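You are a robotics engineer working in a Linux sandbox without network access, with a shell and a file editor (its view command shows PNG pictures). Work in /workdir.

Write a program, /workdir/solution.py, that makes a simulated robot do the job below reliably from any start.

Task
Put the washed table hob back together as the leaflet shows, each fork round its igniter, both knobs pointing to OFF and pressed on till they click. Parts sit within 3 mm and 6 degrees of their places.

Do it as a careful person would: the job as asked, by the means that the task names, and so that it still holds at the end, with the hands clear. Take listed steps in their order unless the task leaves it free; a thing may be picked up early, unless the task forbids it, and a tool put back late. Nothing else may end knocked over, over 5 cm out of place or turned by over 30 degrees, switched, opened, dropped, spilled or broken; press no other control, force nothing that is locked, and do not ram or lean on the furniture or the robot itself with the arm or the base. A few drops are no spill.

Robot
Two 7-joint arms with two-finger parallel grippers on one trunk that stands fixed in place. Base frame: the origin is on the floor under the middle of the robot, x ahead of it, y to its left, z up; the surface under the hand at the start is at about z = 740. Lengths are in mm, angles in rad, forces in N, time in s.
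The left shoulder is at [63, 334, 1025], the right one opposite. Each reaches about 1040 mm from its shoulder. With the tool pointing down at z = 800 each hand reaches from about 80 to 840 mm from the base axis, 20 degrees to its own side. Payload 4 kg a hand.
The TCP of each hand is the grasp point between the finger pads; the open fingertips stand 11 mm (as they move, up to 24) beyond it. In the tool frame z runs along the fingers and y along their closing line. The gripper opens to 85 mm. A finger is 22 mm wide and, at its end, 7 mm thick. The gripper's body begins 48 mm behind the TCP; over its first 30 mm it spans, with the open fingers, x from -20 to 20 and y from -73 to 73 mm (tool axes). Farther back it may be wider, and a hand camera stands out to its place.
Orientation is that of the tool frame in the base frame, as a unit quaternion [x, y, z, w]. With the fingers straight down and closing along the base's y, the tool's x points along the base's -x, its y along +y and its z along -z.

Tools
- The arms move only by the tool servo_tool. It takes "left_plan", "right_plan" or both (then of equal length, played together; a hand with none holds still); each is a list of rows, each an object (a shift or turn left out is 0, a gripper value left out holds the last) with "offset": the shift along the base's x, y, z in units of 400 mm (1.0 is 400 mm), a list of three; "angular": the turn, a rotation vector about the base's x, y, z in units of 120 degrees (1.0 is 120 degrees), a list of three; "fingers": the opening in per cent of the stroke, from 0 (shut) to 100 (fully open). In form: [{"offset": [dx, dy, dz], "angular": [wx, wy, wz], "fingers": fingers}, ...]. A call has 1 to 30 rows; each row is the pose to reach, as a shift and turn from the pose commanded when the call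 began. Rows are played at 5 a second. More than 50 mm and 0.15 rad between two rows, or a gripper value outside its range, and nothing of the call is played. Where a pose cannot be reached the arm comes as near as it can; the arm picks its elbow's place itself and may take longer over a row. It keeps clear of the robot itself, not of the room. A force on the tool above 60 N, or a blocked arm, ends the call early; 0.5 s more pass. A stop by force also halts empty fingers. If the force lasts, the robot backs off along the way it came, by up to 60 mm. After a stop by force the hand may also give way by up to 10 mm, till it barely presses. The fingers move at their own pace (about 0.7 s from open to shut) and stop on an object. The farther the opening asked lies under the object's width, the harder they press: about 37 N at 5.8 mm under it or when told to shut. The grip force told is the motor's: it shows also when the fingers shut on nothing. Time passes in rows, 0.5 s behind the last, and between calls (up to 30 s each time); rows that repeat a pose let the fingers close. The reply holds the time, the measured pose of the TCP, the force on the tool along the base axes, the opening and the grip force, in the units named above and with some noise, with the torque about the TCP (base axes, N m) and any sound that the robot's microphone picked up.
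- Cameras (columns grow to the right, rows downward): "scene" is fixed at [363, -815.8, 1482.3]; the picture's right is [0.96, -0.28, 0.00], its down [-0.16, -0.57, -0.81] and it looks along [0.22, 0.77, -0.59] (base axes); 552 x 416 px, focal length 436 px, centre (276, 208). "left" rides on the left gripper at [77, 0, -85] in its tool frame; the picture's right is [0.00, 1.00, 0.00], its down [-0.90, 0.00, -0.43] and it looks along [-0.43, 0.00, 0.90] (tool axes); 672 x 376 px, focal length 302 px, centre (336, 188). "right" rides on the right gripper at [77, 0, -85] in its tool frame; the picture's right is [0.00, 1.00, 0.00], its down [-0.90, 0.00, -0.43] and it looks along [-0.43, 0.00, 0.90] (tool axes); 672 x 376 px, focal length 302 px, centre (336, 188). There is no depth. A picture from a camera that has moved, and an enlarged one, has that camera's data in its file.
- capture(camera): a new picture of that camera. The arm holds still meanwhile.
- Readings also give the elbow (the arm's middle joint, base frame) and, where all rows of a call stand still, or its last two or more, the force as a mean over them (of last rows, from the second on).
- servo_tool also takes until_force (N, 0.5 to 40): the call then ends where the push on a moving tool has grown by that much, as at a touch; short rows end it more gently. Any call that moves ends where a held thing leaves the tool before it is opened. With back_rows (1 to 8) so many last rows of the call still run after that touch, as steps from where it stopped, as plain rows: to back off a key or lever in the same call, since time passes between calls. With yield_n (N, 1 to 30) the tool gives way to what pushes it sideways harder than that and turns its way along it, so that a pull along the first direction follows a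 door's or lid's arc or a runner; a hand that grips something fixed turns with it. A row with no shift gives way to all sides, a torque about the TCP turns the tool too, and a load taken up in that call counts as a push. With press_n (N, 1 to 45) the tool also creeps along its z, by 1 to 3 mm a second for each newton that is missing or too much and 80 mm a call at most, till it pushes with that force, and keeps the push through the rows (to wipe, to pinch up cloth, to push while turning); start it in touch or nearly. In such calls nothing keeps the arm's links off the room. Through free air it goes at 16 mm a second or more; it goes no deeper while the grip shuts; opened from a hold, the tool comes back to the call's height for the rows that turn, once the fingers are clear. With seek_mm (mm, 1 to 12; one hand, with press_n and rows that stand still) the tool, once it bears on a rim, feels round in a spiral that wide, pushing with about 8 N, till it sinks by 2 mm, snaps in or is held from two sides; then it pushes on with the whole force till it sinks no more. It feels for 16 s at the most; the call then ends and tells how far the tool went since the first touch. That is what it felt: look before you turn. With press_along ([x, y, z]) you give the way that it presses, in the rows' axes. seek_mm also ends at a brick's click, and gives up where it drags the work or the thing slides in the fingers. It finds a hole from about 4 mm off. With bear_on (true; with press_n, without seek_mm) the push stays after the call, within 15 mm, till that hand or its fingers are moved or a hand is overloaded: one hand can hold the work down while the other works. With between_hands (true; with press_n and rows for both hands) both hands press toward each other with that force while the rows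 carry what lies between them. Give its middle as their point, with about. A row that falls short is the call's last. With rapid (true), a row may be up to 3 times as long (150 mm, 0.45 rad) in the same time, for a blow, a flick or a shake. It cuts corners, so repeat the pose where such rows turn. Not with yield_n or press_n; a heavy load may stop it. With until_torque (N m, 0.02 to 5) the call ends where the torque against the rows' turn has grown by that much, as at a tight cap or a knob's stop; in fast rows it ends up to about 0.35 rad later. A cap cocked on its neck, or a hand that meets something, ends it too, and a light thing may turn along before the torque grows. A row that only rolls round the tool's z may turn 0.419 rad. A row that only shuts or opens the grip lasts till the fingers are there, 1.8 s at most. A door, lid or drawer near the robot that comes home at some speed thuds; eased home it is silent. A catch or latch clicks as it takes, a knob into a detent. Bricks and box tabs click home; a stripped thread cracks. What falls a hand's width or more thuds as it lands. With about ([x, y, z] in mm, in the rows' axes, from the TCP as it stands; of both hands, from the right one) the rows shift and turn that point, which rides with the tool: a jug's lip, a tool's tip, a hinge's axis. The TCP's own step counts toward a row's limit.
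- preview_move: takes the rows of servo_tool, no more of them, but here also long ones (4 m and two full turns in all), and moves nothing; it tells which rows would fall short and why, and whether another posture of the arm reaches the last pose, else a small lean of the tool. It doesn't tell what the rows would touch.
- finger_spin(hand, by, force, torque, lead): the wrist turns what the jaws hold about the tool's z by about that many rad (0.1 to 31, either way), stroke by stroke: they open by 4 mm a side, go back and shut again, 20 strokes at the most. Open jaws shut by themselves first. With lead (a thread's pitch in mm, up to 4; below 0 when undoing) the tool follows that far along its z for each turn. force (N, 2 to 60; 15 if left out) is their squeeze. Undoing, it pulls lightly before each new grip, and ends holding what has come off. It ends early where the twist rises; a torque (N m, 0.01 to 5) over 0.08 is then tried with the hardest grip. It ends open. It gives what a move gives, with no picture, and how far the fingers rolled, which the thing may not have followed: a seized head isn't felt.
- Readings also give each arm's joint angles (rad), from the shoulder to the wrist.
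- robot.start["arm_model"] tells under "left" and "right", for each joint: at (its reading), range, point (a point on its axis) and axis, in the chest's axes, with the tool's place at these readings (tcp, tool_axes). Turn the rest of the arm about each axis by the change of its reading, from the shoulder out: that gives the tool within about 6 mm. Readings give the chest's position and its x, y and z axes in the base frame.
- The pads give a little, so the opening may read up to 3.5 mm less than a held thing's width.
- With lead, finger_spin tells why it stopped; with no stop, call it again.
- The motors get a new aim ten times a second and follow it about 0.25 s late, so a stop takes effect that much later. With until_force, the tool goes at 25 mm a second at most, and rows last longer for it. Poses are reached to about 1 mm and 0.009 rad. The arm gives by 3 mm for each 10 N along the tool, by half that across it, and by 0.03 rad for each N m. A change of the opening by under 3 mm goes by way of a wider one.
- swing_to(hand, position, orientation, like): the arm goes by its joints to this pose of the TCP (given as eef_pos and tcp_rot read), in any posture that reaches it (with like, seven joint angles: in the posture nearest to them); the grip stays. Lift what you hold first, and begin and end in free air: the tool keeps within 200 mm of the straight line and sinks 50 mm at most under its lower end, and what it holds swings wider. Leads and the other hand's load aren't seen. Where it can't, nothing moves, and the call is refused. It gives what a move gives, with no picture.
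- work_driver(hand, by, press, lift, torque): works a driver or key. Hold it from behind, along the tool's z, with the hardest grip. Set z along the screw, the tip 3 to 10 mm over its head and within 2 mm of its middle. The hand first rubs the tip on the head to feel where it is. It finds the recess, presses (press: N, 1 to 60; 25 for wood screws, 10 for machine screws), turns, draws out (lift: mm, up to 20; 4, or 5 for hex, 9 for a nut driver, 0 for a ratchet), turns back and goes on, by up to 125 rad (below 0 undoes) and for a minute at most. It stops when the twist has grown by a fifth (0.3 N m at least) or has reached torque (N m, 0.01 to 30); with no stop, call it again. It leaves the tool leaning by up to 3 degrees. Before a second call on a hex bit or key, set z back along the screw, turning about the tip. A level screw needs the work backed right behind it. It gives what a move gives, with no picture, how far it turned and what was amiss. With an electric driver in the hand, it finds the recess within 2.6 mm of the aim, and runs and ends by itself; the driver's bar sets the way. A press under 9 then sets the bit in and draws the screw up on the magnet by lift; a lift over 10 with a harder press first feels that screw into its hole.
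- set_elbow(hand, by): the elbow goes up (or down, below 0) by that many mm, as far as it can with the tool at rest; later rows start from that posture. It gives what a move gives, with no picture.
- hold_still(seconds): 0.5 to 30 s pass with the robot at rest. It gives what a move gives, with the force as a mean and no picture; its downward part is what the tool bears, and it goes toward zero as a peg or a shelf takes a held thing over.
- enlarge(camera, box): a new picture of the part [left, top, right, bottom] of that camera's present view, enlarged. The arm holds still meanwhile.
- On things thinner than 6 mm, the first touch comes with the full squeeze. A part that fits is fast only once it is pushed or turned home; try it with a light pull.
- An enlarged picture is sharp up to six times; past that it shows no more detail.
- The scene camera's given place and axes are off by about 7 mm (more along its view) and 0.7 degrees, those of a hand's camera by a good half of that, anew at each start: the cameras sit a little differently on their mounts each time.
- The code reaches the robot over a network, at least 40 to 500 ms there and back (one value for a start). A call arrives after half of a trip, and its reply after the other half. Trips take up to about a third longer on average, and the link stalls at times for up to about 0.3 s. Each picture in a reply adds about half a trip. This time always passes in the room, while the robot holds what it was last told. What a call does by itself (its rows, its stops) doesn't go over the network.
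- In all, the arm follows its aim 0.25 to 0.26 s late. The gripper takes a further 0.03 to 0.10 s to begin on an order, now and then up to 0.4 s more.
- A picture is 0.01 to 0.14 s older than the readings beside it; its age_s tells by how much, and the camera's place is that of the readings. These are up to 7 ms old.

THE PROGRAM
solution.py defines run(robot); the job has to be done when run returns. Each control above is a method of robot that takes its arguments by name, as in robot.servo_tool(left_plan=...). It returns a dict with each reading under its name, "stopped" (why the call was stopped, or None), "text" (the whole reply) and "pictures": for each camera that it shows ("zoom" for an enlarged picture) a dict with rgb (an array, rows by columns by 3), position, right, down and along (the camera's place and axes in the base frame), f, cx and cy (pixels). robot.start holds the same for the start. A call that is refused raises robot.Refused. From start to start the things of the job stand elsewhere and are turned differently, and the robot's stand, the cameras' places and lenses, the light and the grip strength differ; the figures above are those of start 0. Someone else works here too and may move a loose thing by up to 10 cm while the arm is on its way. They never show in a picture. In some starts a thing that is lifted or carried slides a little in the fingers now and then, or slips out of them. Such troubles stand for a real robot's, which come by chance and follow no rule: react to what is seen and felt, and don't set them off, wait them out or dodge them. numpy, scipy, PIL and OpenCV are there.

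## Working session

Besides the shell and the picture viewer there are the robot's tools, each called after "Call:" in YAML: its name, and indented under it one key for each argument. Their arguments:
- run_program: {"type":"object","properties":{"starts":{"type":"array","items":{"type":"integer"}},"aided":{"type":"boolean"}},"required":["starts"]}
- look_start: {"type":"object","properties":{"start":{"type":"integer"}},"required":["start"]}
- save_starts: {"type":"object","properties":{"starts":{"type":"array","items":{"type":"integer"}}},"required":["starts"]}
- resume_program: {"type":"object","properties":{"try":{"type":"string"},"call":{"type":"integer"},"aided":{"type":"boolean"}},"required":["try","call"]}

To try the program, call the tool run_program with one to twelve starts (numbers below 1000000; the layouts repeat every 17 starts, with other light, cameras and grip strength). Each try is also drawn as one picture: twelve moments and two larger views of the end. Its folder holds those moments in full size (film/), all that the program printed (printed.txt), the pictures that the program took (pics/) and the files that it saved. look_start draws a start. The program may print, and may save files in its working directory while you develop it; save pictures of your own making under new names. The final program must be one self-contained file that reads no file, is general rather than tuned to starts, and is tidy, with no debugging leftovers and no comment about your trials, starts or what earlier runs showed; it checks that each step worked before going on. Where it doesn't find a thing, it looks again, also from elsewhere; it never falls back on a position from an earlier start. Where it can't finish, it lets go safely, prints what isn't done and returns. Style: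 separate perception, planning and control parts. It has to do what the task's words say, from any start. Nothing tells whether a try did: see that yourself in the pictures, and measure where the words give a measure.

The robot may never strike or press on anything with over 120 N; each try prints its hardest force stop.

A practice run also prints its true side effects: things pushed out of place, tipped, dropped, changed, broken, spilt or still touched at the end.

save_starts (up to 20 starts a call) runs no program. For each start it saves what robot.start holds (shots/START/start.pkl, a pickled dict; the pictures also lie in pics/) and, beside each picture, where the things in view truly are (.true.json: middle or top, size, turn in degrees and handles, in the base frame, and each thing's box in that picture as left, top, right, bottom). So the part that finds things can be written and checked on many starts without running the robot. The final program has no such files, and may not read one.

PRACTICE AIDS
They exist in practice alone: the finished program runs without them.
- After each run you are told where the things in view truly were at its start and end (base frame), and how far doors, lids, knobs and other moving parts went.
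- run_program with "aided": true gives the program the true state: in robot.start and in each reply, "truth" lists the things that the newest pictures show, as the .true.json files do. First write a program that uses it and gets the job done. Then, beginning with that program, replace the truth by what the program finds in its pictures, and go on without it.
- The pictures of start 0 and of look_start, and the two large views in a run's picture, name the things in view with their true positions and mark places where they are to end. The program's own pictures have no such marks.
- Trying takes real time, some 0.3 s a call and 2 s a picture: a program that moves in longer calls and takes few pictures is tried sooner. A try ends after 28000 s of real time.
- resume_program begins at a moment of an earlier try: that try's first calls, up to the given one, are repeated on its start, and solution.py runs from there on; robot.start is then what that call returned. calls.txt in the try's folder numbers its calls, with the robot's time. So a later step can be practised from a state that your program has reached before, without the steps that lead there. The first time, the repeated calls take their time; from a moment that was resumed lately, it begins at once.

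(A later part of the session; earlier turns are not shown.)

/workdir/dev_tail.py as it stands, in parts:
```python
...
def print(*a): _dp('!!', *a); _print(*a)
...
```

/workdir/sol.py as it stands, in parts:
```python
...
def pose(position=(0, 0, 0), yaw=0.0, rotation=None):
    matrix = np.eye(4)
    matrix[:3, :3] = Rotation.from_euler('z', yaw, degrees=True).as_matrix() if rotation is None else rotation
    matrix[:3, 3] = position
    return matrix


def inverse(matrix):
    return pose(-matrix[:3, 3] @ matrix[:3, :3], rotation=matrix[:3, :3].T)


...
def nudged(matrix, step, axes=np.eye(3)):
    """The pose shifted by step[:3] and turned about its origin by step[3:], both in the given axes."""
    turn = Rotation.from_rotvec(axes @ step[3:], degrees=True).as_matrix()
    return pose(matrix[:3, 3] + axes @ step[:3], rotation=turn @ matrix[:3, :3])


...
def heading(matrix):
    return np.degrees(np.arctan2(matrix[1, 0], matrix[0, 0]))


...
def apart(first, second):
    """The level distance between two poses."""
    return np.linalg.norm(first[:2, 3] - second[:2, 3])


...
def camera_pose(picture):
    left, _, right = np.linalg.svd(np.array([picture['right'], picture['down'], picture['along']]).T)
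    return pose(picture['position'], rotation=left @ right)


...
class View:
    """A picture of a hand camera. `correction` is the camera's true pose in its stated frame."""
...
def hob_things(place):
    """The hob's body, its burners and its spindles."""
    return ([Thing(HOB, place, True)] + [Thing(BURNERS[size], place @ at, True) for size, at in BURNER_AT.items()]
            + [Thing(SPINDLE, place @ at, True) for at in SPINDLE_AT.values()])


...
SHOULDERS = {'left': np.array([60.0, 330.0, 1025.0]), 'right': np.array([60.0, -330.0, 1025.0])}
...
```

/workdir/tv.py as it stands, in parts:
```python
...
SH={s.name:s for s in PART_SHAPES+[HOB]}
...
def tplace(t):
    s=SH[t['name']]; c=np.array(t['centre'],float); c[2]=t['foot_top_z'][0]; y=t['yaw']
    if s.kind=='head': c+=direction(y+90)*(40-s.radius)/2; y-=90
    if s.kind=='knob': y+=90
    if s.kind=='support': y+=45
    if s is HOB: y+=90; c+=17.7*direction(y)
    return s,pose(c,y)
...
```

```bash
cd /workdir && cat > lg.py <<'E'
import pickle,glob,cv2,numpy as np
from sol import *
def load(run):
    return pickle.load(open(glob.glob('runs/%s*/log.pkl'%run)[0],'rb'))
def calls(L): return [e for e in L if e[0]=='call']
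def pic(L,n):
    e=[e for e in L if e[0]=='call' and e[1]==n][0]; c,p=next(iter(e[4]['pictures'].items()))
    return dict(p,rgb=cv2.imdecode(p['rgb'],-1))
def fits(L,n=None): return [e for e in L if e[0]=='fit' and (n is None or e[1]==n)]
def view(L,n):
    f=fits(L,n)[0]; return View(pic(L,n),f[7],f[8],f[9])
def toolof(r,side): return pose(r[side+'_eef_pos'],rotation=Rotation.from_quat(r[side+'_tcp_rot']).as_matrix())
E
cat > er.py <<'E'
from lg import *
import sys
L=load(sys.argv[1]); last=dict(L[0][1])
for e in calls(L):
    _,n,name,kw,r=e
    if name=='servo_tool' and int(sys.argv[2])<=n<=int(sys.argv[3]):
        side='left' if 'left_plan' in kw else 'right'; rows=kw[side+'_plan']
        a,b=toolof(last,side),toolof(r,side); cmd=np.array(rows[-1]['offset'])*400
        ang=Rotation.from_matrix(b[:3,:3]@a[:3,:3].T@Rotation.from_rotvec(np.array(rows[-1]['angular'])*120,degrees=True).as_matrix().T).as_rotvec(degrees=True)
        print(n,side[0],len(rows),'cmd',cmd.round(1),'err',((b-a)[:3,3]-cmd).round(1),'ang',ang.round(2),{k:v for k,v in kw.items() if 'plan' not in k},'STOP' if r['stopped'] else '', 'dt %.1f'%(r['clock']-last['clock']))
    elif name=='capture' and int(sys.argv[2])<=n<=int(sys.argv[3]):
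        side=kw['camera']; print(n,'cap',((toolof(r,side)-toolof(last,side))[:3,3]).round(1))
    last.update(r)
E
python3 er.py 018_start3 91 182
```

```text
91 l 13 cmd [-265.4  344.1  -38.4] err [-0.2  0.1  0.4] ang [ 0.36  0.05 -0.15] {}  dt 4.3Traceback (most recent call last):
  File "/workdir/er.py", line 12, in <module>
    side=kw['camera']; print(n,'cap',((toolof(r,side)-toolof(last,side))[:3,3]).round(1))
                                       ~~~~~~^^^^^^^^
  File "/workdir/lg.py", line 12, in toolof
    def toolof(r,side): return pose(r[side+'_eef_pos'],rotation=Rotation.from_quat(r[side+'_tcp_rot']).as_matrix())
                                    ~^^^^^^^^^^^^^^^^^
KeyError: 'left_eef_pos'
```

```bash
cd /workdir && sed -i "s/    elif name=='capture'.*/    elif False:/" er.py && python3 er.py 018_start3 91 182
```

```text
91 l 13 cmd [-265.4  344.1  -38.4] err [-0.2  0.1  0.4] ang [ 0.36  0.05 -0.15] {}  dt 4.3
93 l 3 cmd [  0.3   0.1 -36.4] err [ 0.5  0.2 -0.8] ang [-0.16  0.04  0.01] {}  dt 2.1
94 l 6 cmd [ -0.5  -0.2 -24.2] err [-0.7 -0.5 -0.3] ang [-0.1  -0.06  0.01] {'until_force': 3.5}  dt 2.0
95 l 2 cmd [0. 0. 0.] err [0.1 0.  0.3] ang [0. 0. 0.] {}  dt 1.6
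96 l 4 cmd [ 0.  0. 20.] err [ 0.1 -0.1  0.6] ang [0. 0. 0.] {}  dt 1.7
97 l 23 cmd [ 266.5 -113.4   63.2] err [ 0.2  0.4 -1. ] ang [-0.03  0.24  0.  ] {}  dt 5.5
98 l 7 cmd [ 59.1 -52.7   9.2] err [-0.5  0.6  1.3] ang [-0.38 -0.32  0.19] {}  dt 2.2
100 l 3 cmd [-23.6 -17.5 -20.6] err [ 0.1 -1.  -1. ] ang [ 0.08  0.13 -0.19] {}  dt 2.2
101 l 2 cmd [-0.1  1.   1. ] err [0.6 0.3 0.6] ang [ 0.08  0.13 -0.19] {}  dt 1.2
102 l 2 cmd [-0.6 -0.3 -0.6] err [-0.9 -0.7 -0.4] ang [-0.33 -0.1   0.32] {}  dt 1.3
103 l 2 cmd [0.9 0.7 0.4] err [ 0.3  0.9 -0.1] ang [ 0.08  0.13 -0.19] {}  dt 1.2
104 l 5 cmd [ -0.3  -0.9 -19.4] err [ 0.3 -0.1  3.7] ang [ 0.14 -0.09 -0.19] {'until_force': 7} STOP dt 2.0
105 l 2 cmd [0. 0. 0.] err [ 0.  -0.1  0.1] ang [0. 0. 0.] {}  dt 1.5
106 l 4 cmd [ 0.  0. 58.] err [-0.5  0.4 -1.2] ang [0. 0. 0.] {}  dt 1.6
108 l 22 cmd [-329.3 -303.9  -48.9] err [ 0.9 -0.7  1.3] ang [-0.13  0.1   0.13] {}  dt 5.9
110 l 3 cmd [ -1.2   1.  -39.2] err [-0.8 -0.1  0.1] ang [ 0.21 -0.24 -0.22] {}  dt 2.1
111 l 6 cmd [  0.8   0.1 -23.2] err [-0.   0.6 -1.3] ang [-0.15  0.21 -0.19] {'until_force': 3.5}  dt 2.0
112 l 2 cmd [0. 0. 0.] err [0.2 0.  0.3] ang [0.03 0.   0.34] {}  dt 1.6
113 l 4 cmd [ 0.  0. 20.] err [ 0.4 -0.3  0.7] ang [0. 0. 0.] {}  dt 1.7
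114 l 24 cmd [356.7 114.4  71.3] err [-0.1 -0.  -0.3] ang [-0.44  0.02  0.15] {}  dt 5.7
116 l 3 cmd [-23.7 -16.8 -19.1] err [ 0.4 -1.   1.3] ang [ 0.1   0.16 -0.19] {}  dt 2.2
117 l 2 cmd [-0.4  1.  -1.3] err [ 0.1  0.7 -0.6] ang [ 0.1   0.16 -0.19] {}  dt 1.3
118 l 2 cmd [-0.1 -0.7  0.6] err [-0.5 -0.4 -0.4] ang [ 0.34 -0.25 -0.16] {}  dt 1.2
119 l 2 cmd [0.5 0.4 0.4] err [0.2 0.3 0.9] ang [-0.35 -0.11  0.38] {}  dt 1.3
120 l 6 cmd [ -0.2  -0.3 -20.4] err [0.9 0.3 4.1] ang [-0.2  -0.04 -0.22] {'until_force': 7} STOP dt 2.4
121 l 2 cmd [0. 0. 0.] err [ 0.  -0.1  0. ] ang [0. 0. 0.] {}  dt 1.4
122 l 4 cmd [ 0.  0. 58.] err [ 0.5 -0.3  0.1] ang [0. 0. 0.] {}  dt 1.6
124 l 19 cmd [-374.5  186.7  -73.2] err [-0.6  0.4 -0.5] ang [-0.16 -0.2   0.03] {}  dt 5.4
126 l 3 cmd [  0.6  -0.2 -31.5] err [-0.3  0.2  0.6] ang [0.09 0.45 0.08] {}  dt 2.1
127 l 5 cmd [  0.3  -0.2 -17.6] err [ 0.3  0.1 -0.1] ang [-0.04 -0.23  0.08] {'until_force': 3.5}  dt 1.8
128 l 2 cmd [0. 0. 0.] err [ 0.3  0.1 -0.4] ang [0. 0. 0.] {}  dt 2.2
129 l 4 cmd [ 0.  0. 20.] err [-0.5 -0.7 -0.1] ang [0. 0. 0.] {}  dt 1.6
130 l 15 cmd [342.4  26.2  82.1] err [0.2 0.4 0.4] ang [ 0.11  0.1  -0.26] {}  dt 3.9
132 l 3 cmd [ 27.2  -5.5 -11.5] err [ 0.  -0.   0.2] ang [-0.14  0.01 -0.08] {}  dt 2.0
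133 l 5 cmd [ -0.    0.  -19.7] err [ 0.5 -0.8  4.2] ang [ 0.06 -0.25  0.38] {'until_force': 7} STOP dt 2.0
134 l 2 cmd [0. 0. 0.] err [0. 0. 0.] ang [0. 0. 0.] {}  dt 1.5
135 l 3 cmd [ 0.  0. 46.] err [ 0.4 -0.3  0.1] ang [0. 0. 0.] {}  dt 1.4
137 l 10 cmd [-207.5 -253.7  -68.3] err [-1.  -0.3  0.4] ang [ 0.11 -0.06  0.12] {}  dt 3.5
139 l 3 cmd [  0.9  -0.3 -34.3] err [ 0.3  0.2 -0.9] ang [-0.14 -0.14 -0.17] {}  dt 2.1
140 l 4 cmd [ -0.3  -0.2 -14.2] err [-0.2  0.7 -0.4] ang [ 0.01 -0.07 -0.16] {'until_force': 3.5}  dt 1.6
141 l 2 cmd [0. 0. 0.] err [ 0.3 -0.1  0.6] ang [0.01 0.13 0.36] {}  dt 1.7
142 l 4 cmd [ 0.  0. 20.] err [ 0.2 -0.2  0.3] ang [0. 0. 0.] {}  dt 1.6
143 l 10 cmd [183.4  59.9  81.7] err [-0.2  0.1 -0.4] ang [ 0.    0.07 -0.41] {}  dt 2.8
145 l 3 cmd [ 26.1  -7.2 -11. ] err [0.3 0.  0.1] ang [-0.28  0.03  0.51] {}  dt 2.0
146 l 5 cmd [ -0.3  -0.  -19.6] err [ 0.3 -0.9  5. ] ang [ 0.14 -0.17 -0.6 ] {'until_force': 7}  dt 1.9
147 l 2 cmd [0. 0. 0.] err [-0.1  0.1 -0.1] ang [0.01 0.11 0.11] {}  dt 1.8
148 l 3 cmd [ 0.  0. 46.] err [-0.4  1.2 -4.6] ang [-0.02 -0.11  0.  ] {}  dt 1.5
150 l 9 cmd [-276.5   38.9  -68. ] err [ 1.   0.  -0.6] ang [ 0.3  -0.2   0.09] {}  dt 3.4
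152 l 3 cmd [ -0.7  -0.3 -33.4] err [-0.9 -0.6  0.1] ang [0.01 0.47 0.09] {}  dt 2.0
153 l 2 cmd [ 0.9  0.6 -0.1] err [0.5 0.1 0.6] ang [-0.2 -0.3  0.2] {}  dt 1.3
154 l 5 cmd [ -0.5  -0.1 -18.6] err [-0.7  0.3 -0.5] ang [ 0.22 -0.06 -0.27] {'until_force': 3.5}  dt 1.9
155 l 2 cmd [0. 0. 0.] err [-0.1 -0.2  0.6] ang [-0.13  0.39  0.  ] {}  dt 1.7
156 l 4 cmd [ 0.  0. 20.] err [ 0.  -0.1 -0.4] ang [-0.11  0.03  0.  ] {}  dt 1.6
157 l 13 cmd [246.2 162.7  87.4] err [0.4 0.6 0.6] ang [0.32 0.02 0.25] {}  dt 3.5
159 l 3 cmd [ 27.4   1.4 -11.2] err [-0.5 -0.   0.1] ang [-0.19 -0.15 -0.2 ] {}  dt 2.0
160 l 2 cmd [ 0.5  0.  -0.1] err [ 0.9 -0.4 -0.3] ang [-0.19 -0.15 -0.2 ] {}  dt 1.2
161 l 2 cmd [-0.9  0.4  0.3] err [-0.3 -0.2  0.4] ang [0.26 0.2  0.26] {}  dt 1.3
162 l 5 cmd [  0.3   0.2 -19.9] err [ 0.7 -0.8  4.4] ang [-0.42 -0.38 -0.09] {'until_force': 7} STOP dt 2.0
163 l 2 cmd [0. 0. 0.] err [0.  0.1 0.1] ang [0. 0. 0.] {}  dt 1.4
164 l 3 cmd [ 0.  0. 49.] err [ 0.1 -0.5  0.4] ang [0. 0. 0.] {}  dt 1.5
166 l 9 cmd [-230.3   38.5  -74.8] err [0.1 0.2 0.6] ang [ 0.13 -0.12 -0.08] {}  dt 3.3
168 l 3 cmd [  0.1   0.  -36.6] err [-0.1  0.3 -1.2] ang [ 0.12 -0.11  0.02] {}  dt 2.0
169 l 4 cmd [  0.1  -0.3 -14.8] err [-0.1 -0.3  0.1] ang [-0.17  0.39  0.02] {'until_force': 3.5}  dt 1.6
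170 l 2 cmd [0. 0. 0.] err [0.  0.  0.2] ang [0. 0. 0.] {}  dt 2.2
171 l 4 cmd [ 0.  0. 20.] err [ 0.4 -0.2  0. ] ang [0. 0. 0.] {}  dt 1.6
172 l 13 cmd [ 209.1 -226.9   87. ] err [-0.1  1.1 -0.7] ang [ 0.02 -0.43 -0.01] {}  dt 3.5
174 l 3 cmd [ 24.7 -13.   -9.5] err [ 0.1 -0.5  0.4] ang [-0.03  0.27 -0.02] {}  dt 2.1
175 l 2 cmd [-0.1  0.5 -0.4] err [ 0.7 -0.2 -0.3] ang [ 0.34 -0.17 -0.09] {}  dt 1.3
176 l 2 cmd [-0.7  0.2  0.3] err [-0.8  0.1  0.2] ang [-0.46  0.02  0.07] {}  dt 1.3
177 l 2 cmd [ 0.8 -0.1 -0.2] err [ 0.4 -0.1 -0.6] ang [ 0.25 -0.04 -0.1 ] {}  dt 1.2
178 l 5 cmd [ -0.4   0.1 -18.8] err [-0.  -0.3  3.4] ang [-0.17 -0.16  0.32] {'until_force': 7}  dt 1.9
179 l 2 cmd [0. 0. 0.] err [-0.1  0.   0. ] ang [ 0.06  0.22 -0.12] {}  dt 2.2
180 l 3 cmd [ 0.  0. 49.] err [-0.6  0.9 -2.8] ang [-0.03 -0.11  0.  ] {}  dt 1.5
182 l 13 cmd [ -7.6 472.3   4.9] err [-0.7 -0.8  0.2] ang [-0.22 -0.05 -0.1 ] {}  dt 4.3
```

```bash
cd /workdir && cat > er2.py <<'E'
from lg import *
import sys
L=load(sys.argv[1]); last=dict(L[0][1]); aim={s:toolof(last,s) for s in SHOULDERS}
for e in calls(L):
    _,n,name,kw,r=e
    if name=='servo_tool':
        side='left' if 'left_plan' in kw else 'right'; rows=kw[side+'_plan']
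        cmd=np.array(rows[-1]['offset'])*400; an=np.array(rows[-1]['angular'])*120
        aim[side]=nudged(aim[side],np.r_[cmd,an]); b=toolof(r,side)
        ang=Rotation.from_matrix(b[:3,:3]@aim[side][:3,:3].T).as_rotvec(degrees=True)
        if int(sys.argv[2])<=n<=int(sys.argv[3]):
            print(n,side[0],len(rows),'cmd',cmd.round(1),'err',((b-aim[side])[:3,3]).round(1),'ang',ang.round(2),{k:v for k,v in kw.items() if 'plan' not in k},'STOP' if r['stopped'] else '', 'dt %.1f'%(r['clock']-last['clock']))
        if r['stopped']: aim[side]=b
    last.update(r)
E
python3 er2.py 018_start3 105 182; python3 er2.py 018_start3 1 36
```

```text
105 l 2 cmd [0. 0. 0.] err [ 0.  -0.1  0.1] ang [0. 0. 0.] {}  dt 1.5
106 l 4 cmd [ 0.  0. 58.] err [-0.5  0.3 -1.1] ang [0. 0. 0.] {}  dt 1.6
108 l 22 cmd [-329.3 -303.9  -48.9] err [ 0.4 -0.4  0.2] ang [-0.13  0.1   0.13] {}  dt 5.9
110 l 3 cmd [ -1.2   1.  -39.2] err [-0.4 -0.5  0.3] ang [ 0.07 -0.15 -0.09] {}  dt 2.1
111 l 6 cmd [  0.8   0.1 -23.2] err [-0.5  0.1 -1.1] ang [-0.08  0.06 -0.28] {'until_force': 3.5}  dt 2.0
112 l 2 cmd [0. 0. 0.] err [-0.3  0.1 -0.8] ang [-0.05  0.06  0.07] {}  dt 1.6
113 l 4 cmd [ 0.  0. 20.] err [ 0.1 -0.2 -0.1] ang [-0.05  0.06  0.07] {}  dt 1.7
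114 l 24 cmd [356.7 114.4  71.3] err [ 0.  -0.2 -0.4] ang [-0.37 -0.01  0.21] {}  dt 5.7
116 l 3 cmd [-23.7 -16.8 -19.1] err [ 0.5 -1.2  1. ] ang [-0.27  0.16  0.02] {}  dt 2.2
117 l 2 cmd [-0.4  1.  -1.3] err [ 0.6 -0.4  0.4] ang [-0.18  0.32 -0.17] {}  dt 1.3
118 l 2 cmd [-0.1 -0.7  0.6] err [ 0.1 -0.8  0.1] ang [ 0.16  0.06 -0.33] {}  dt 1.2
119 l 2 cmd [0.5 0.4 0.4] err [ 0.4 -0.5  1. ] ang [-0.19 -0.05  0.05] {}  dt 1.3
120 l 6 cmd [ -0.2  -0.3 -20.4] err [ 1.3 -0.1  5.1] ang [-0.39 -0.09 -0.17] {'until_force': 7} STOP dt 2.4
121 l 2 cmd [0. 0. 0.] err [ 0.  -0.1  0. ] ang [0. 0. 0.] {}  dt 1.4
122 l 4 cmd [ 0.  0. 58.] err [ 0.5 -0.4  0.1] ang [0. 0. 0.] {}  dt 1.6
124 l 19 cmd [-374.5  186.7  -73.2] err [-0.1 -0.  -0.4] ang [-0.16 -0.2   0.03] {}  dt 5.4
126 l 3 cmd [  0.6  -0.2 -31.5] err [-0.4  0.2  0.2] ang [-0.07  0.25  0.11] {}  dt 2.1
127 l 5 cmd [  0.3  -0.2 -17.6] err [-0.   0.3  0.1] ang [-0.11  0.02  0.19] {'until_force': 3.5}  dt 1.8
128 l 2 cmd [0. 0. 0.] err [ 0.3  0.4 -0.3] ang [-0.11  0.02  0.19] {}  dt 2.2
129 l 4 cmd [ 0.  0. 20.] err [-0.2 -0.3 -0.4] ang [-0.11  0.02  0.19] {}  dt 1.6
130 l 15 cmd [342.4  26.2  82.1] err [-0.1  0.1  0. ] ang [-0.    0.11 -0.06] {}  dt 3.9
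132 l 3 cmd [ 27.2  -5.5 -11.5] err [-0.1  0.1  0.2] ang [-0.15  0.11 -0.14] {}  dt 2.0
133 l 5 cmd [ -0.    0.  -19.7] err [ 0.5 -0.8  4.4] ang [-0.09 -0.14  0.23] {'until_force': 7} STOP dt 2.0
134 l 2 cmd [0. 0. 0.] err [0. 0. 0.] ang [0. 0. 0.] {}  dt 1.5
135 l 3 cmd [ 0.  0. 46.] err [ 0.4 -0.3  0.1] ang [0. 0. 0.] {}  dt 1.4
137 l 10 cmd [-207.5 -253.7  -68.3] err [-0.6 -0.6  0.5] ang [ 0.11 -0.06  0.12] {}  dt 3.5
139 l 3 cmd [  0.9  -0.3 -34.3] err [-0.2 -0.4 -0.4] ang [-0.04 -0.22 -0.04] {}  dt 2.1
140 l 4 cmd [ -0.3  -0.2 -14.2] err [-0.4  0.2 -0.9] ang [-0.03 -0.29 -0.2 ] {'until_force': 3.5}  dt 1.6
141 l 2 cmd [0. 0. 0.] err [-0.1  0.1 -0.3] ang [-0.02 -0.16  0.15] {}  dt 1.7
142 l 4 cmd [ 0.  0. 20.] err [ 0.1 -0.1  0. ] ang [-0.02 -0.16  0.15] {}  dt 1.6
143 l 10 cmd [183.4  59.9  81.7] err [-0.1  0.  -0.4] ang [ 0.04 -0.09 -0.25] {}  dt 2.8
145 l 3 cmd [ 26.1  -7.2 -11. ] err [ 0.2  0.  -0.2] ang [-0.24 -0.07  0.26] {}  dt 2.0
146 l 5 cmd [ -0.3  -0.  -19.6] err [ 0.6 -0.8  4.8] ang [-0.1  -0.23 -0.35] {'until_force': 7}  dt 1.9
147 l 2 cmd [0. 0. 0.] err [ 0.5 -0.7  4.7] ang [-0.09 -0.12 -0.24] {}  dt 1.8
148 l 3 cmd [ 0.  0. 46.] err [0.1 0.5 0.1] ang [-0.11 -0.23 -0.23] {}  dt 1.5
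150 l 9 cmd [-276.5   38.9  -68. ] err [ 1.1  0.5 -0.6] ang [ 0.11 -0.38 -0.13] {}  dt 3.4
152 l 3 cmd [ -0.7  -0.3 -33.4] err [ 0.2 -0.1 -0.4] ang [ 0.12  0.09 -0.04] {}  dt 2.0
153 l 2 cmd [ 0.9  0.6 -0.1] err [0.7 0.1 0.2] ang [-0.08 -0.21  0.17] {}  dt 1.3
154 l 5 cmd [ -0.5  -0.1 -18.6] err [ 0.1  0.4 -0.2] ang [ 0.14 -0.27 -0.1 ] {'until_force': 3.5}  dt 1.9
155 l 2 cmd [0. 0. 0.] err [-0.   0.2  0.4] ang [ 0.01  0.12 -0.1 ] {}  dt 1.7
156 l 4 cmd [ 0.  0. 20.] err [-0.   0.1 -0. ] ang [-0.1   0.15 -0.1 ] {}  dt 1.6
157 l 13 cmd [246.2 162.7  87.4] err [0.4 0.6 0.6] ang [0.16 0.09 0.15] {}  dt 3.5
159 l 3 cmd [ 27.4   1.4 -11.2] err [-0.1  0.6  0.7] ang [-0.03 -0.06 -0.05] {}  dt 2.0
160 l 2 cmd [ 0.5  0.  -0.1] err [0.7 0.2 0.4] ang [-0.22 -0.21 -0.25] {}  dt 1.2
161 l 2 cmd [-0.9  0.4  0.3] err [ 0.4 -0.   0.9] ang [ 0.04 -0.01  0.01] {}  dt 1.3
162 l 5 cmd [  0.3   0.2 -19.9] err [ 1.1 -0.9  5.3] ang [-0.37 -0.39 -0.08] {'until_force': 7} STOP dt 2.0
163 l 2 cmd [0. 0. 0.] err [0.  0.1 0.1] ang [0. 0. 0.] {}  dt 1.4
164 l 3 cmd [ 0.  0. 49.] err [ 0.1 -0.4  0.5] ang [0. 0. 0.] {}  dt 1.5
166 l 9 cmd [-230.3   38.5  -74.8] err [ 0.2 -0.2  1.1] ang [ 0.13 -0.12 -0.08] {}  dt 3.3
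168 l 3 cmd [  0.1   0.  -36.6] err [ 0.1  0.  -0.1] ang [ 0.25 -0.23 -0.06] {}  dt 2.0
169 l 4 cmd [  0.1  -0.3 -14.8] err [ 0.  -0.3  0.1] ang [ 0.08  0.16 -0.04] {'until_force': 3.5}  dt 1.6
170 l 2 cmd [0. 0. 0.] err [ 0.  -0.3  0.3] ang [ 0.08  0.16 -0.04] {}  dt 2.2
171 l 4 cmd [ 0.  0. 20.] err [ 0.4 -0.5  0.3] ang [ 0.08  0.16 -0.04] {}  dt 1.6
172 l 13 cmd [ 209.1 -226.9   87. ] err [ 0.3  0.6 -0.4] ang [ 0.05 -0.26 -0.05] {}  dt 3.5
174 l 3 cmd [ 24.7 -13.   -9.5] err [ 0.4  0.  -0.1] ang [ 0.01  0.01 -0.08] {}  dt 2.1
175 l 2 cmd [-0.1  0.5 -0.4] err [ 1.1 -0.2 -0.4] ang [ 0.35 -0.16 -0.16] {}  dt 1.3
176 l 2 cmd [-0.7  0.2  0.3] err [ 0.3 -0.1 -0.3] ang [-0.11 -0.14 -0.09] {}  dt 1.3
177 l 2 cmd [ 0.8 -0.1 -0.2] err [ 0.7 -0.3 -0.9] ang [ 0.14 -0.17 -0.2 ] {}  dt 1.2
178 l 5 cmd [ -0.4   0.1 -18.8] err [ 0.7 -0.6  2.5] ang [-0.03 -0.33  0.13] {'until_force': 7}  dt 1.9
179 l 2 cmd [0. 0. 0.] err [ 0.6 -0.6  2.5] ang [ 0.04 -0.12  0.01] {}  dt 2.2
180 l 3 cmd [ 0.  0. 49.] err [ 0.   0.3 -0.3] ang [ 0.01 -0.23  0.01] {}  dt 1.5
182 l 13 cmd [ -7.6 472.3   4.9] err [-0.7 -0.5 -0.1] ang [-0.04 -0.18 -0.11] {}  dt 4.3
1 r 22 cmd [-117.2 -285.3  -12.2] err [-0.7 -0.6  0.2] ang [ 0.04  0.01 -0.23] {}  dt 5.3
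2 r 7 cmd [-53.2 -41.   -3.3] err [-0.5 -0.5 -0.4] ang [ 0.38 -0.09 -0.19] {}  dt 2.3
3 l 22 cmd [22.3 82.  48.6] err [-0.4 -0.2 -0.3] ang [-0.21  0.15 -0.02] {}  dt 5.2
4 l 4 cmd [ 1.9 10.3  6. ] err [ 0.3 -0.   0.2] ang [-0.13 -0.15 -0.13] {}  dt 1.7
6 l 6 cmd [ 1.079e+02 -1.000e-01 -2.650e+01] err [ 0.9 -0.7 -0. ] ang [-0.08  0.19 -0.07] {}  dt 2.9
8 l 9 cmd [-242.7   99.3  -59.3] err [ 1.4 -0.1 -0.3] ang [-0.26 -0.01 -0.2 ] {}  dt 3.5
9 r 10 cmd [132.8 299.3  84.9] err [-0.9  1.1  0.1] ang [ 0.04  0.19 -0.07] {}  dt 2.9
11 r 6 cmd [109.6  -1.5 -26.6] err [-0.2  0.4  0.5] ang [0.15 0.06 0.09] {}  dt 2.9
13 r 8 cmd [ -11.2  173.5 -123. ] err [-1.  -0.5  0.1] ang [-0.2   0.21  0.04] {}  dt 8.8
15 r 16 cmd [-26.   31.7  -0.9] err [-0.6 -0.5 -0.1] ang [-0.16  0.15 -0.  ] {}  dt 4.6
17 r 22 cmd [-67.4 -25.8   0.2] err [ 0.4 -0.9  0.1] ang [ 0.18 -0.05 -0.33] {}  dt 5.8
18 r 6 cmd [-14.8  -5.5  -0.2] err [ 0.1 -0.6 -0.7] ang [ 0.12  0.27 -0.07] {}  dt 2.1
20 r 15 cmd [-12.1 -24.2 -61.3] err [ 0.  -0.4 -0.7] ang [-0.08 -0.12 -0.15] {}  dt 4.4
22 r 14 cmd [-111.6 -447.6  127.8] err [-1.1  0.4 -0.1] ang [ 0.06 -0.04  0.05] {}  dt 6.5
23 l 10 cmd [ 232.8 -213.4  -62.8] err [ 0.  -0.4  0.2] ang [ 0.11  0.12 -0.35] {}  dt 2.9
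25 l 16 cmd [-72.1   0.8  -1.9] err [0.4 0.6 0.2] ang [-0.05  0.11 -0.11] {}  dt 4.5
27 l 22 cmd [17.1 -9.7  0. ] err [ 0.7 -0.1 -0.2] ang [-0.12 -0.33 -0.21] {}  dt 5.9
28 l 6 cmd [ 3.2 -1.4  0.4] err [ 0.5 -0.5 -0. ] ang [ 0.03 -0.25 -0.21] {}  dt 2.0
30 l 15 cmd [-73.5  16.4 -62.2] err [0.2 0.2 0.3] ang [-0.15 -0.02 -0.23] {}  dt 4.4
32 l 10 cmd [ 26.6 107.9 211.7] err [-0.1 -0.6  0.2] ang [ 0.04  0.07 -0.2 ] {}  dt 5.9
34 l 6 cmd [108.9   0.8 -25.9] err [ 0.2  0.3 -0.9] ang [ 0.11 -0.17 -0.05] {}  dt 5.2
36 l 12 cmd [ -66.4  173.8 -237.5] err [ 0.4  0.7 -0. ] ang [ 0.08 -0.01 -0.04] {}  dt 5.0
```

```bash
cd /workdir && cat > fe.py <<'E'
from lg import *
from tv import tplace,SH
import sys
L=load(sys.argv[1]); lo,hi=int(sys.argv[2]),int(sys.argv[3])
C={e[1]:e[4] for e in calls(L)}
def truth_of(n,name,near):
    T=C[n].get('truth') or []
    if name.endswith('burner') or name=='spindle':
        for m in range(n,0,-1):
            h=[t for t in (C[m].get('truth') or []) if t['name']=='table hob']
            if h: break
        hp=tplace(h[0])[1]; c=[t.place for t in hob_things(hp) if t.shape.name==name]
    else: c=[tplace(t)[1] for t in T if t['name']==name]
    return min(c,key=lambda p:apart(p,near)) if c else None
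if __name__=='__main__':
  for f in fits(L):
    _,n,kind,name,p0,p,score,tool,w,corr,oth=f
    if lo<=n<=hi and kind!='refine':
        t=truth_of(n,name,p)
        if t is None: continue
        d=(p-t)[:3,3]; d0=(p0-t)[:3,3]; ax=pose(yaw=heading(tool))[:3,:3]
        print(n,kind[4:],name.ljust(18),'err base',d.round(1),'along/left',(d@ax)[:2].round(1),'prior err',(d0@ax).round(1),'yaw %.0f z %.0f'%(heading(tool),tool[2,3]), 'true',t[:3,3].round(1))
E
python3 -c "
from lg import *
L=load('018_start3'); print([e for e in calls(L) if e[1]==190][0][4]['truth'][:3])"; python3 fe.py 018_start3 47 200
```

```text
[{'name': 'table hob', 'centre': [702.0, 163.0, 780.0], 'size': [400.0, 270.0, 80.0], 'yaw': -88.0, 'tilt': 0, 'foot_top_z': [740.0, 820.0]}, {'name': 'drip pan', 'centre': [717.0, 267.0, 795.0], 'size': [155.0, 155.0, 10.0], 'yaw': 82.0, 'tilt': 0, 'foot_top_z': [790.0, 800.0]}, {'name': 'large burner head', 'centre': [711.0, 266.0, 808.0], 'size': [58.0, 69.0, 23.0], 'yaw': -89.0, 'tilt': 0, 'foot_top_z': [797.0, 820.0]}]
47 lying drip pan           err base [-0.5  1.2  0. ] along/left [0.2 1.3] prior err [-0.3  0.8  0. ] yaw 30 z 811 true [493. 602. 740.]
53 held drip pan           err base [-0.2  0.6 -0.4] along/left [-0.2  0.6] prior err [0.4 1.4 0.4] yaw 2 z 856 true [716. 268. 831.]
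53 lying large burner       err base [0.  1.9 0. ] along/left [0.1 1.9] prior err [-0.2  1.4  0. ] yaw 2 z 856 true [716.1 265.6 790. ]
59 lying large burner       err base [-0.1  1.5  0. ] along/left [-0.1  1.5] prior err [0.1 1.9 0. ] yaw 2 z 866 true [716.1 265.6 790. ]
59 lying drip pan           err base [-0.8  1.6  0. ] along/left [-0.7  1.6] prior err [-0.8  0.5  0. ] yaw 2 z 866 true [717. 267. 790.]
62 lying drip pan           err base [ 0.5 -0.2  0. ] along/left [ 0.5 -0.2] prior err [ 0.1 -0.5  0. ] yaw 0 z 812 true [ 496. -313.  740.]
68 held drip pan           err base [-0.5 -0.7  0.9] along/left [-0.7 -0.5] prior err [-1.4 -0.9  0.9] yaw 15 z 791 true [ 401. -221.  765.]
78 lying drip pan           err base [0.3 1.2 0. ] along/left [-0.9  0.9] prior err [-0.4  1.4  0. ] yaw -60 z 811 true [ 399. -221.  740.]
84 held drip pan           err base [-0.4  1.2  0.5] along/left [0.6 1.1] prior err [-0.4  2.4  0.9] yaw 47 z 857 true [724.  63. 831.]
84 lying small burner       err base [-0.4  1.7  0. ] along/left [1.  1.4] prior err [0.7 1.2 0. ] yaw 47 z 857 true [723.2  61.7 790. ]
90 lying small burner       err base [-0.4  1.8  0. ] along/left [1.1 1.6] prior err [1.  1.4 0. ] yaw 47 z 865 true [723.2  61.7 790. ]
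90 lying drip pan           err base [-0.3  1.   0. ] along/left [0.5 0.9] prior err [0.2 0.4 0. ] yaw 47 z 865 true [723.  63. 790.]
92 lying large burner head  err base [-0.1  1.1  0. ] along/left [0.8 0.7] prior err [0.6 0.6 0. ] yaw 53 z 827 true [415.1 447.4 740. ]
99 held large burner head  err base [1.1 1.3 0.1] along/left [-1.6 -0.5] prior err [-0.1  0.5  0.8] yaw -148 z 858 true [739.5 282.2 832. ]
99 lying large burner       err base [0.2 1.2 0. ] along/left [-0.9 -0.9] prior err [-0.7 -1.3  0. ] yaw -148 z 858 true [716.1 265.6 790. ]
107 lying large burner       err base [-0.1  1.7  0. ] along/left [-0.8 -1.5] prior err [-0.9 -0.9  0. ] yaw -149 z 879 true [716.1 265.6 790. ]
107 lying large burner head  err base [-0.3  1.1  0. ] along/left [-0.4 -1.1] prior err [-0.8 -1.5  0. ] yaw -149 z 879 true [716.5 265.1 797. ]
109 lying small burner head  err base [-0.   1.8  0. ] along/left [-0.1  1.8] prior err [0.2 1.7 0. ] yaw -2 z 832 true [383.5 -40.  740. ]
115 held small burner head  err base [ 0.3  0.8 -0.7] along/left [-0.7 -0.5] prior err [-0.2  0.3 -0.1] yaw -148 z 860 true [746.5  78.1 832. ]
115 lying small burner       err base [-0.4  1.   0. ] along/left [-0.2 -1.1] prior err [-0.6 -1.8  0. ] yaw -148 z 860 true [723.2  61.7 790. ]
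123 lying small burner       err base [-1.   1.1  0. ] along/left [ 0.3 -1.4] prior err [-0.2 -1.1  0. ] yaw -148 z 884 true [723.2  61.7 790. ]
123 lying small burner head  err base [0.1 0.4 0. ] along/left [-0.3 -0.3] prior err [ 0.3 -0.8  0. ] yaw -148 z 884 true [723.5  62.1 797. ]
125 lying large flame ring   err base [-0.1  0.6  0. ] along/left [-0.3  0.5] prior err [-0.3  0.4  0. ] yaw -22 z 810 true [347. 246. 740.]
131 held large flame ring   err base [0.4 0.8 0.6] along/left [0.2 0.9] prior err [0.1 1.9 0.5] yaw -13 z 863 true [689. 273. 842.]
131 lying large burner head  err base [-0.2  1.1  0. ] along/left [-0.4  1.1] prior err [-0.5  1.   0. ] yaw -13 z 863 true [716.5 265.1 797. ]
136 lying large burner head  err base [-0.   0.8  0. ] along/left [-0.2  0.8] prior err [-0.2  0.1  0. ] yaw -12 z 883 true [716.5 266.1 797. ]
136 lying large flame ring   err base [0.4 1.5 0. ] along/left [0.1 1.6] prior err [-0.7  0.1  0. ] yaw -12 z 883 true [717. 266. 816.]
138 lying small flame ring   err base [-0.5  1.   0. ] along/left [-0.9  0.6] prior err [-1.1  1.3  0. ] yaw -32 z 815 true [513.   9. 740.]
144 held small flame ring   err base [0.3 1.6 0.3] along/left [-0.2  1.6] prior err [-0.6  2.5 -0. ] yaw -18 z 867 true [697.  71. 842.]
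144 lying small burner head  err base [-0.2  0.6  0. ] along/left [-0.4  0.5] prior err [-0.1  0.4  0. ] yaw -18 z 867 true [723.5  62.1 797. ]
149 lying small burner head  err base [-0.1  1.3  0. ] along/left [-0.5  1.2] prior err [-0.4  0.5  0. ] yaw -19 z 883 true [723.5  62.1 797. ]
149 lying small flame ring   err base [-0.3  1.2  0. ] along/left [-0.7  1.1] prior err [-0.6 -0.4  0. ] yaw -19 z 883 true [724.  63. 816.]
151 lying large flame cover  err base [0.3 1.  0. ] along/left [-0.3  1. ] prior err [-0.6  1.1  0. ] yaw -30 z 815 true [443. 103. 740.]
158 held large flame cover  err base [-0.6  1.2  0.2] along/left [-0.6  1.2] prior err [-0.1  2.3  0.6] yaw 2 z 871 true [690. 267. 847.]
158 lying large flame ring   err base [-0.   1.8  0. ] along/left [0.  1.8] prior err [0.5 1.5 0. ] yaw 2 z 871 true [717. 266. 816.]
165 lying large flame ring   err base [-1.4  1.4  0. ] along/left [-1.4  1.5] prior err [-0.   0.8  0. ] yaw 2 z 894 true [717. 267. 816.]
165 lying large flame cover  err base [0.5 1.5 0. ] along/left [0.5 1.5] prior err [-1.   0.8  0. ] yaw 2 z 894 true [718. 267. 821.]
167 lying small flame cover  err base [0.3 1.1 0. ] along/left [-0.6  1. ] prior err [-0.6  0.7  0. ] yaw -45 z 820 true [489. 303. 740.]
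173 held small flame cover  err base [-0.5  1.8 -0.2] along/left [-1.3  1.3] prior err [-1.4  2.2  0.7] yaw -28 z 874 true [700.  78. 846.]
173 lying small flame ring   err base [-0.6  1.3  0. ] along/left [-1.1  0.9] prior err [-0.8  1.   0. ] yaw -28 z 874 true [724.  63. 816.]
181 lying small flame ring   err base [-1.2  2.   0. ] along/left [-1.9  1.2] prior err [-0.7  0.   0. ] yaw -27 z 894 true [724.  64. 816.]
181 lying small flame cover  err base [0.3 0.6 0. ] along/left [0.  0.7] prior err [-0.2 -0.9  0. ] yaw -27 z 894 true [724.  65. 821.]
183 lying pan support        err base [-0.8  1.2  0. ] along/left [-0.2  1.4] prior err [-0.3  0.8  0. ] yaw 23 z 900 true [776. 566. 740.]
190 held pan support        err base [0.  1.2 1.7] along/left [-0.8  0.9] prior err [-0.4  1.9  1.3] yaw -43 z 909 true [716. 268. 847.]
190 lying large burner       err base [-0.7  3.7  0. ] along/left [-3.   2.2] prior err [-1.2  1.2  0. ] yaw -43 z 909 true [716.1 265.6 790. ]
190 lying drip pan           err base [-0.2  1.5  0. ] along/left [-1.1  1. ] prior err [-1.6  0.6  0. ] yaw -43 z 909 true [717. 267. 790.]
197 lying large burner       err base [-0.1  1.9  0. ] along/left [-1.4  1.3] prior err [-3.   2.2  0. ] yaw -43 z 941 true [716.1 265.6 790. ]
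197 lying drip pan           err base [-0.5  1.1  0. ] along/left [-1.1  0.5] prior err [-0.5  0.2  0. ] yaw -43 z 941 true [717. 268. 790.]
197 lying pan support        err base [-0.3  1.6  0. ] along/left [-1.3  0.9] prior err [-0.5 -0.7  0. ] yaw -43 z 941 true [717. 269. 790.]
199 lying pan support        err base [-0.1  1.5  0. ] along/left [-1.1  1. ] prior err [-1.3  0.9  0. ] yaw -43 z 948 true [717. 269. 790.]
```

```bash
cd /workdir && python3 - <<'E'
from lg import *
L=load('018_start3')
for e in calls(L):
    if 183<=e[1]<=212:
        r=e[4]; T=r.get('truth') or []
        print(e[1],e[2],[ (t['name'][:4],t['centre'],t['tilt']) for t in T if t['name'] in('pan support','drip pan') and t['centre'][1]>200], np.round(r.get('left_eef_pos',[0]),1), r.get('left_grip_width'), r.get('left_force'))
E
```

```text
183 capture [('drip', [717.0, 267.0, 795.0], 0), ('pan ', [776.0, 566.0, 770.0], 0)] [0] None None
184 servo_tool [('drip', [717.0, 267.0, 795.0], 0), ('pan ', [776.0, 566.0, 770.0], 0)] [713.4 539.5 832.3] 28.9 [-0.3, -0.7, 0.3]
185 servo_tool [('drip', [717.0, 267.0, 795.0], 0), ('pan ', [776.0, 566.0, 770.0], 0)] [712.6 541.3 832.3] 28.9 [-0.5, 0.5, -0.2]
186 servo_tool [('drip', [717.0, 267.0, 795.0], 0), ('pan ', [776.0, 566.0, 770.0], 0)] [713.  540.6 800.7] 28.9 [-0.4, -0.4, 1.3]
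187 servo_tool [('drip', [717.0, 267.0, 795.0], 0), ('pan ', [775.0, 567.0, 770.0], 0)] [713.1 540.1 801.1] 6.7 [-1.3, -1.0, 4.6]
188 servo_tool [('drip', [717.0, 267.0, 795.0], 0), ('pan ', [775.0, 567.0, 789.0], 0)] [713.  540.6 820.6] 6.7 [0.5, 0.4, -2.9]
189 servo_tool [('drip', [717.0, 267.0, 795.0], 0), ('pan ', [716.0, 268.0, 878.0], 1)] [665.8 314.2 908.8] 6.7 [-0.5, -0.7, -2.7]
190 capture [('drip', [717.0, 267.0, 795.0], 0), ('pan ', [716.0, 268.0, 878.0], 1)] [0] None None
191 servo_tool [('drip', [717.0, 267.0, 795.0], 0), ('pan ', [717.0, 270.0, 834.0], 0)] [667.6 316.1 865.1] 6.7 [0.6, 0.1, -3.1]
192 servo_tool [('drip', [717.0, 267.0, 795.0], 0), ('pan ', [718.0, 269.0, 834.0], 0)] [668.  315.  865.3] 6.7 [-0.1, -0.1, -3.9]
193 servo_tool [('drip', [717.0, 267.0, 795.0], 0), ('pan ', [717.0, 270.0, 835.0], 0)] [667.4 315.6 865.6] 6.7 [-0.4, -0.5, -3.6]
194 servo_tool [('drip', [717.0, 268.0, 795.0], 0), ('pan ', [717.0, 269.0, 820.0], 0)] [667.4 315.6 851.1] 6.7 [-2.5, 0.4, 5.5]
195 servo_tool [('drip', [717.0, 268.0, 795.0], 0), ('pan ', [717.0, 269.0, 820.0], 0)] [667.2 315.6 851.2] 21.2 [0.5, -0.2, -0.3]
196 servo_tool [('drip', [717.0, 268.0, 795.0], 0), ('pan ', [717.0, 269.0, 820.0], 0)] [667.  314.8 940.7] 21.2 [-0.1, -0.2, -0.8]
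197 capture [('drip', [717.0, 268.0, 795.0], 0), ('pan ', [717.0, 269.0, 820.0], 0)] [0] None None
198 servo_tool [('drip', [717.0, 268.0, 795.0], 0), ('pan ', [717.0, 269.0, 820.0], 0)] [666.8 317.3 948.3] 27.7 [-0.2, 0.5, -0.7]
199 capture [('drip', [717.0, 268.0, 795.0], 0), ('pan ', [717.0, 269.0, 820.0], 0)] [0] None None
200 servo_tool [('drip', [717.0, 268.0, 795.0], 0), ('pan ', [717.0, 269.0, 820.0], 0)] [666.4 316.8 881.9] 27.7 [-0.5, -0.7, -0.2]
201 servo_tool [('drip', [717.0, 268.0, 795.0], 0), ('pan ', [717.0, 269.0, 820.0], 0)] [668.  317.2 851.8] 27.7 [0.0, 0.7, 0.4]
202 servo_tool [('drip', [717.0, 268.0, 795.0], 0), ('pan ', [718.0, 270.0, 820.0], 0)] [667.9 316.8 852.3] 6.8 [-0.9, -0.6, 0.0]
203 servo_tool [('drip', [716.0, 267.0, 795.0], 0), ('pan ', [717.0, 270.0, 839.0], 0)] [667.3 317.  871.2] 6.8 [-0.1, 0.4, -4.2]
204 servo_tool [('drip', [716.0, 267.0, 795.0], 0), ('pan ', [717.0, 268.0, 877.0], 0)] [667.5 314.3 909.4] 6.8 [-0.2, 0.6, -3.2]
205 capture [('drip', [716.0, 267.0, 795.0], 0), ('pan ', [717.0, 268.0, 877.0], 0)] [0] None None
206 servo_tool [('drip', [716.0, 267.0, 795.0], 0), ('pan ', [715.0, 268.0, 835.0], 2)] [665.1 314.1 867.2] 6.8 [0.0, 0.2, -3.4]
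207 servo_tool [('drip', [716.0, 267.0, 795.0], 0), ('pan ', [716.0, 267.0, 834.0], 1)] [666.  313.3 866.3] 6.8 [0.1, -0.1, -4.4]
208 servo_tool [('drip', [716.0, 267.0, 795.0], 0), ('pan ', [716.0, 268.0, 835.0], 1)] [665.4 314.  867.2] 6.8 [-1.0, 0.5, -2.9]
209 servo_tool [('drip', [717.0, 268.0, 795.0], 0), ('pan ', [717.0, 269.0, 820.0], 0)] [666.7 316.2 852.3] 6.8 [0.0, 0.8, 6.2]
210 servo_tool [('drip', [717.0, 268.0, 795.0], 0), ('pan ', [716.0, 270.0, 820.0], 0)] [665.9 316.  852.8] 21.2 [0.1, -0.3, -0.6]
211 servo_tool [('drip', [717.0, 268.0, 795.0], 0), ('pan ', [716.0, 270.0, 820.0], 0)] [666.1 315.2 940.9] 21.2 [0.0, -0.3, 0.0]
212 capture [('drip', [717.0, 268.0, 795.0], 0), ('pan ', [716.0, 270.0, 820.0], 0)] [0] None None
```

```bash
cd /workdir && cat > mt.py <<'E'
from lg import *
import sys
for run in sys.argv[1:]:
    L=load(run); last=dict(L[0][1]); M={'left':[],'right':[]}
    for s in M:
        m=inverse(toolof(last,s))@camera_pose(L[0][2][s]); print(run,s,'start mount',m[:3,3].round(2),Rotation.from_matrix(m[:3,:3]).as_euler('xyz',degrees=True).round(2))
    for e in calls(L):
        _,n,name,kw,r=e
        if name=='capture':
            s=kw['camera']; m=inverse(toolof(last,s))@camera_pose(r['pictures'][s]); M[s].append(np.r_[m[:3,3],Rotation.from_matrix(m[:3,:3]).as_euler('xyz',degrees=True)])
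        last.update(r)
    for s in M: print('   ',s,np.mean(M[s],0).round(2),np.std(M[s],0).round(2))
E
python3 mt.py 018_start3 017_start6 018_start1 018_start0; python3 -c "
from lg import *
L=load('018_start3'); print(L[0][1]); print([e for e in calls(L) if e[1]==189][0][4].keys()); r=[e for e in calls(L) if e[1]==190][0][4]; print({k:v for k,v in r.items() if k not in('truth','pictures')}); print({k:v for k,v in r['pictures']['left'].items() if k!='rgb'})" | cut -c1-900
```

```text
018_start3 left start mount [ 76.5    1.35 -84.5 ] [-2.546e+01 -1.000e-02  9.015e+01]
018_start3 right start mount [ 77.   -0.6 -85.7] [-2.546e+01 -7.000e-02  9.007e+01]
    left [ 7.663e+01 -6.500e-01 -8.456e+01 -2.552e+01  3.000e-02  9.008e+01] [0.53 0.63 0.2  0.06 0.06 0.05]
    right [ 7.695e+01  3.500e-01 -8.593e+01 -2.550e+01  1.000e-02  9.011e+01] [0.29 0.28 0.2  0.05 0.04 0.03]
017_start6 left start mount [ 76.5   -0.85 -84.8 ] [-2.548e+01  3.000e-02  9.004e+01]
017_start6 right start mount [ 76.93   0.3  -85.95] [-2.545e+01  8.000e-02  8.998e+01]
    left [ 7.730e+01  7.300e-01 -8.467e+01 -2.551e+01 -3.000e-02  8.998e+01] [0.58 0.64 0.32 0.05 0.04 0.04]
    right [ 7.709e+01 -2.500e-01 -8.584e+01 -2.547e+01 -1.000e-02  8.998e+01] [0.38 0.31 0.32 0.05 0.06 0.03]
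018_start1 left start mount [ 77.6  -0.6 -84.5] [-2.546e+01  4.000e-02  9.006e+01]
018_start1 right start mount [ 76.5   0.2 -85.8] [-2.544e+01  2.000e-02  9.008e+01]
    left [ 76.28   0.5  -84.83 -25.52  -0.    90.08] [0.43 0.43 0.21 0.04 0.04 0.05]
    right [ 7.727e+01 -2.000e-02 -8.567e+01 -2.551e+01 -2.000e-02  9.008e+01] [0.39 0.26 0.22 0.06 0.04 0.05]
018_start0 left start mount [ 77.73   0.52 -84.55] [-2.544e+01 -8.000e-02  9.003e+01]
018_start0 right start mount [ 76.43  -0.35 -86.15] [-2.550e+01 -7.000e-02  8.992e+01]
    left [ 7.616e+01 -5.300e-01 -8.474e+01 -2.550e+01  3.000e-02  8.997e+01] [0.47 0.49 0.32 0.05 0.06 0.05]
    right [ 7.717e+01  2.500e-01 -8.578e+01 -2.551e+01  4.000e-02  8.997e+01] [0.4  0.26 0.38 0.05 0.07 0.05]
{'stopped': None, 'text': 'clock: 0.0\nleft_eef_pos: [459.7, 289.3, 1021.2]\nleft_tcp_rot: [-0.001, 1.0, 0.0, 0.0]\nleft_force: [0.2, 0.4, -0.6]\nleft_torque: [0.01, -0.02, 0.01]\nleft_grip_width: 85.2\nleft_gripper_force: 0.0\nleft_joint angles: [-0.707, 0.529, -1.253, 1.623, 0.511, 1.367, 2.527]\nleft_elbow: [212.5, 472.6, 1390.0]\nright_eef_pos: [521.1, -153.1, 1005.3]\nright_tcp_rot: [-0.001, 1.0, 0.002, 0.0]\nright_force: [-0.1, -0.6, -0.6]\nright_torque: [-0.01, -0.04, -0.01]\nright_grip_width: 85.3\nright_gripper_force: 0.0\nright_joint angles: [-0.052, 0.569, -0.714, 1.356, 0.368, 1.347, 2.48]\nright_elbow: [282.2, -346.2, 1378.9]\nchest position: [0.1, 0.0, 1024.9]\nchest axes: [[1.0, 0.0004, 0.0], [-0.0004, 1.0, 0.0], [0.0, 0.0, 1.0]]', 'clock': 0.0, 'left_eef_pos': [459.7, 289.3, 1021.2], 'left_tcp_rot': [-0.001, 1.0, 0.0, 0.0], 'left_force': [0.2, 0.4, -0.6], 'left_torque': [
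dict_keys(['stopped', 'clock', 'left_eef_pos', 'left_tcp_rot', 'left_force', 'left_torque', 'left_grip_width', 'left_gripper_force', 'left_joint angles', 'left_elbow', 'right_eef_pos', 'right_tcp_rot', 'right_force', 'right_torque', 'right_grip_width', 'right_gripper_force', 'right_joint angles', 'right_elbow', "left joints allow a turn about the tool's z of", 'chest position', 'chest axes', 'truth'])
{'stopped': None, 'taken': ''}
{'position': array([721.7, 263.5, 993.8]), 'right': array([-6.805e-01, -7.326e-01,  1.000e-04]), 'down': array([-0.6636,  0.6164,  0.4239]), 'along': array([-0.3107,  0.2884, -0.9057]), 'f': 301.9, 'cx': 336.0, 'cy': 188.0, 'age_s': 0.126}
```

```bash
cd /workdir && cat > mt.py <<'E'
from lg import *
import sys
np.set_printoptions(suppress=True)
for run in sys.argv[1:]:
    L=load(run); last=dict(L[0][1]); M={s:[(toolof(last,s),camera_pose(L[0][2][s]))] for s in SHOULDERS}
    for e in calls(L):
        _,n,name,kw,r=e
        if name=='capture':
            s=kw['camera']; M[s].append((toolof(last,s),camera_pose(r['pictures'][s])))
        last.update(r)
    for s in M:
        A=np.vstack([np.c_[t[:3,:3],np.eye(3)] for t,c in M[s]]); y=np.concatenate([(c-t)[:3,3] for t,c in M[s]])
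        x=np.linalg.lstsq(A,y,rcond=None)[0]; res=(y-A@x).reshape(-1,3)
        print(run,s,'mount',x[:3].round(2),'b',x[3:].round(2),'res',res.std(0).round(2),'max',abs(res).max().round(2),len(res))
E
python3 mt.py 018_start3 017_start6 018_start1 018_start0 018_start12
```

```text
018_start3 left mount [ 76.74   0.02 -84.63] b [ 0.19  1.03 -0.06] res [0.18 0.21 0.2 ] max 0.53 53
018_start3 right mount [ 76.85   0.02 -84.84] b [ 0.03 -0.43  1.08] res [0.14 0.23 0.22] max 0.51 12
017_start6 left mount [ 76.87   0.08 -85.06] b [ 0.27 -1.1  -0.36] res [0.13 0.25 0.31] max 1.21 28
017_start6 right mount [ 76.72  -0.08 -84.09] b [0.07 0.37 1.81] res [0.23 0.17 0.28] max 0.83 22
018_start1 left mount [ 76.82   0.03 -84.68] b [-0.78 -0.46  0.02] res [0.23 0.26 0.19] max 0.7 16
018_start1 right mount [ 76.86   0.02 -84.53] b [0.29 0.14 1.23] res [0.2  0.19 0.21] max 0.46 19
018_start0 left mount [ 76.8   -0.11 -84.95] b [-0.73  0.61 -0.3 ] res [0.24 0.23 0.3 ] max 1.0 47
018_start0 right mount [ 76.79  -0.07 -84.83] b [ 0.34 -0.36  1.05] res [0.13 0.17 0.4 ] max 0.97 13
018_start12 left mount [ 76.85   0.03 -84.62] b [1.16 0.39 0.06] res [0.18 0.14 0.16] max 0.42 23
018_start12 right mount [ 76.96   0.04 -85.19] b [-0.48 -0.12  0.82] res [0.15 0.25 0.21] max 0.51 7
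```

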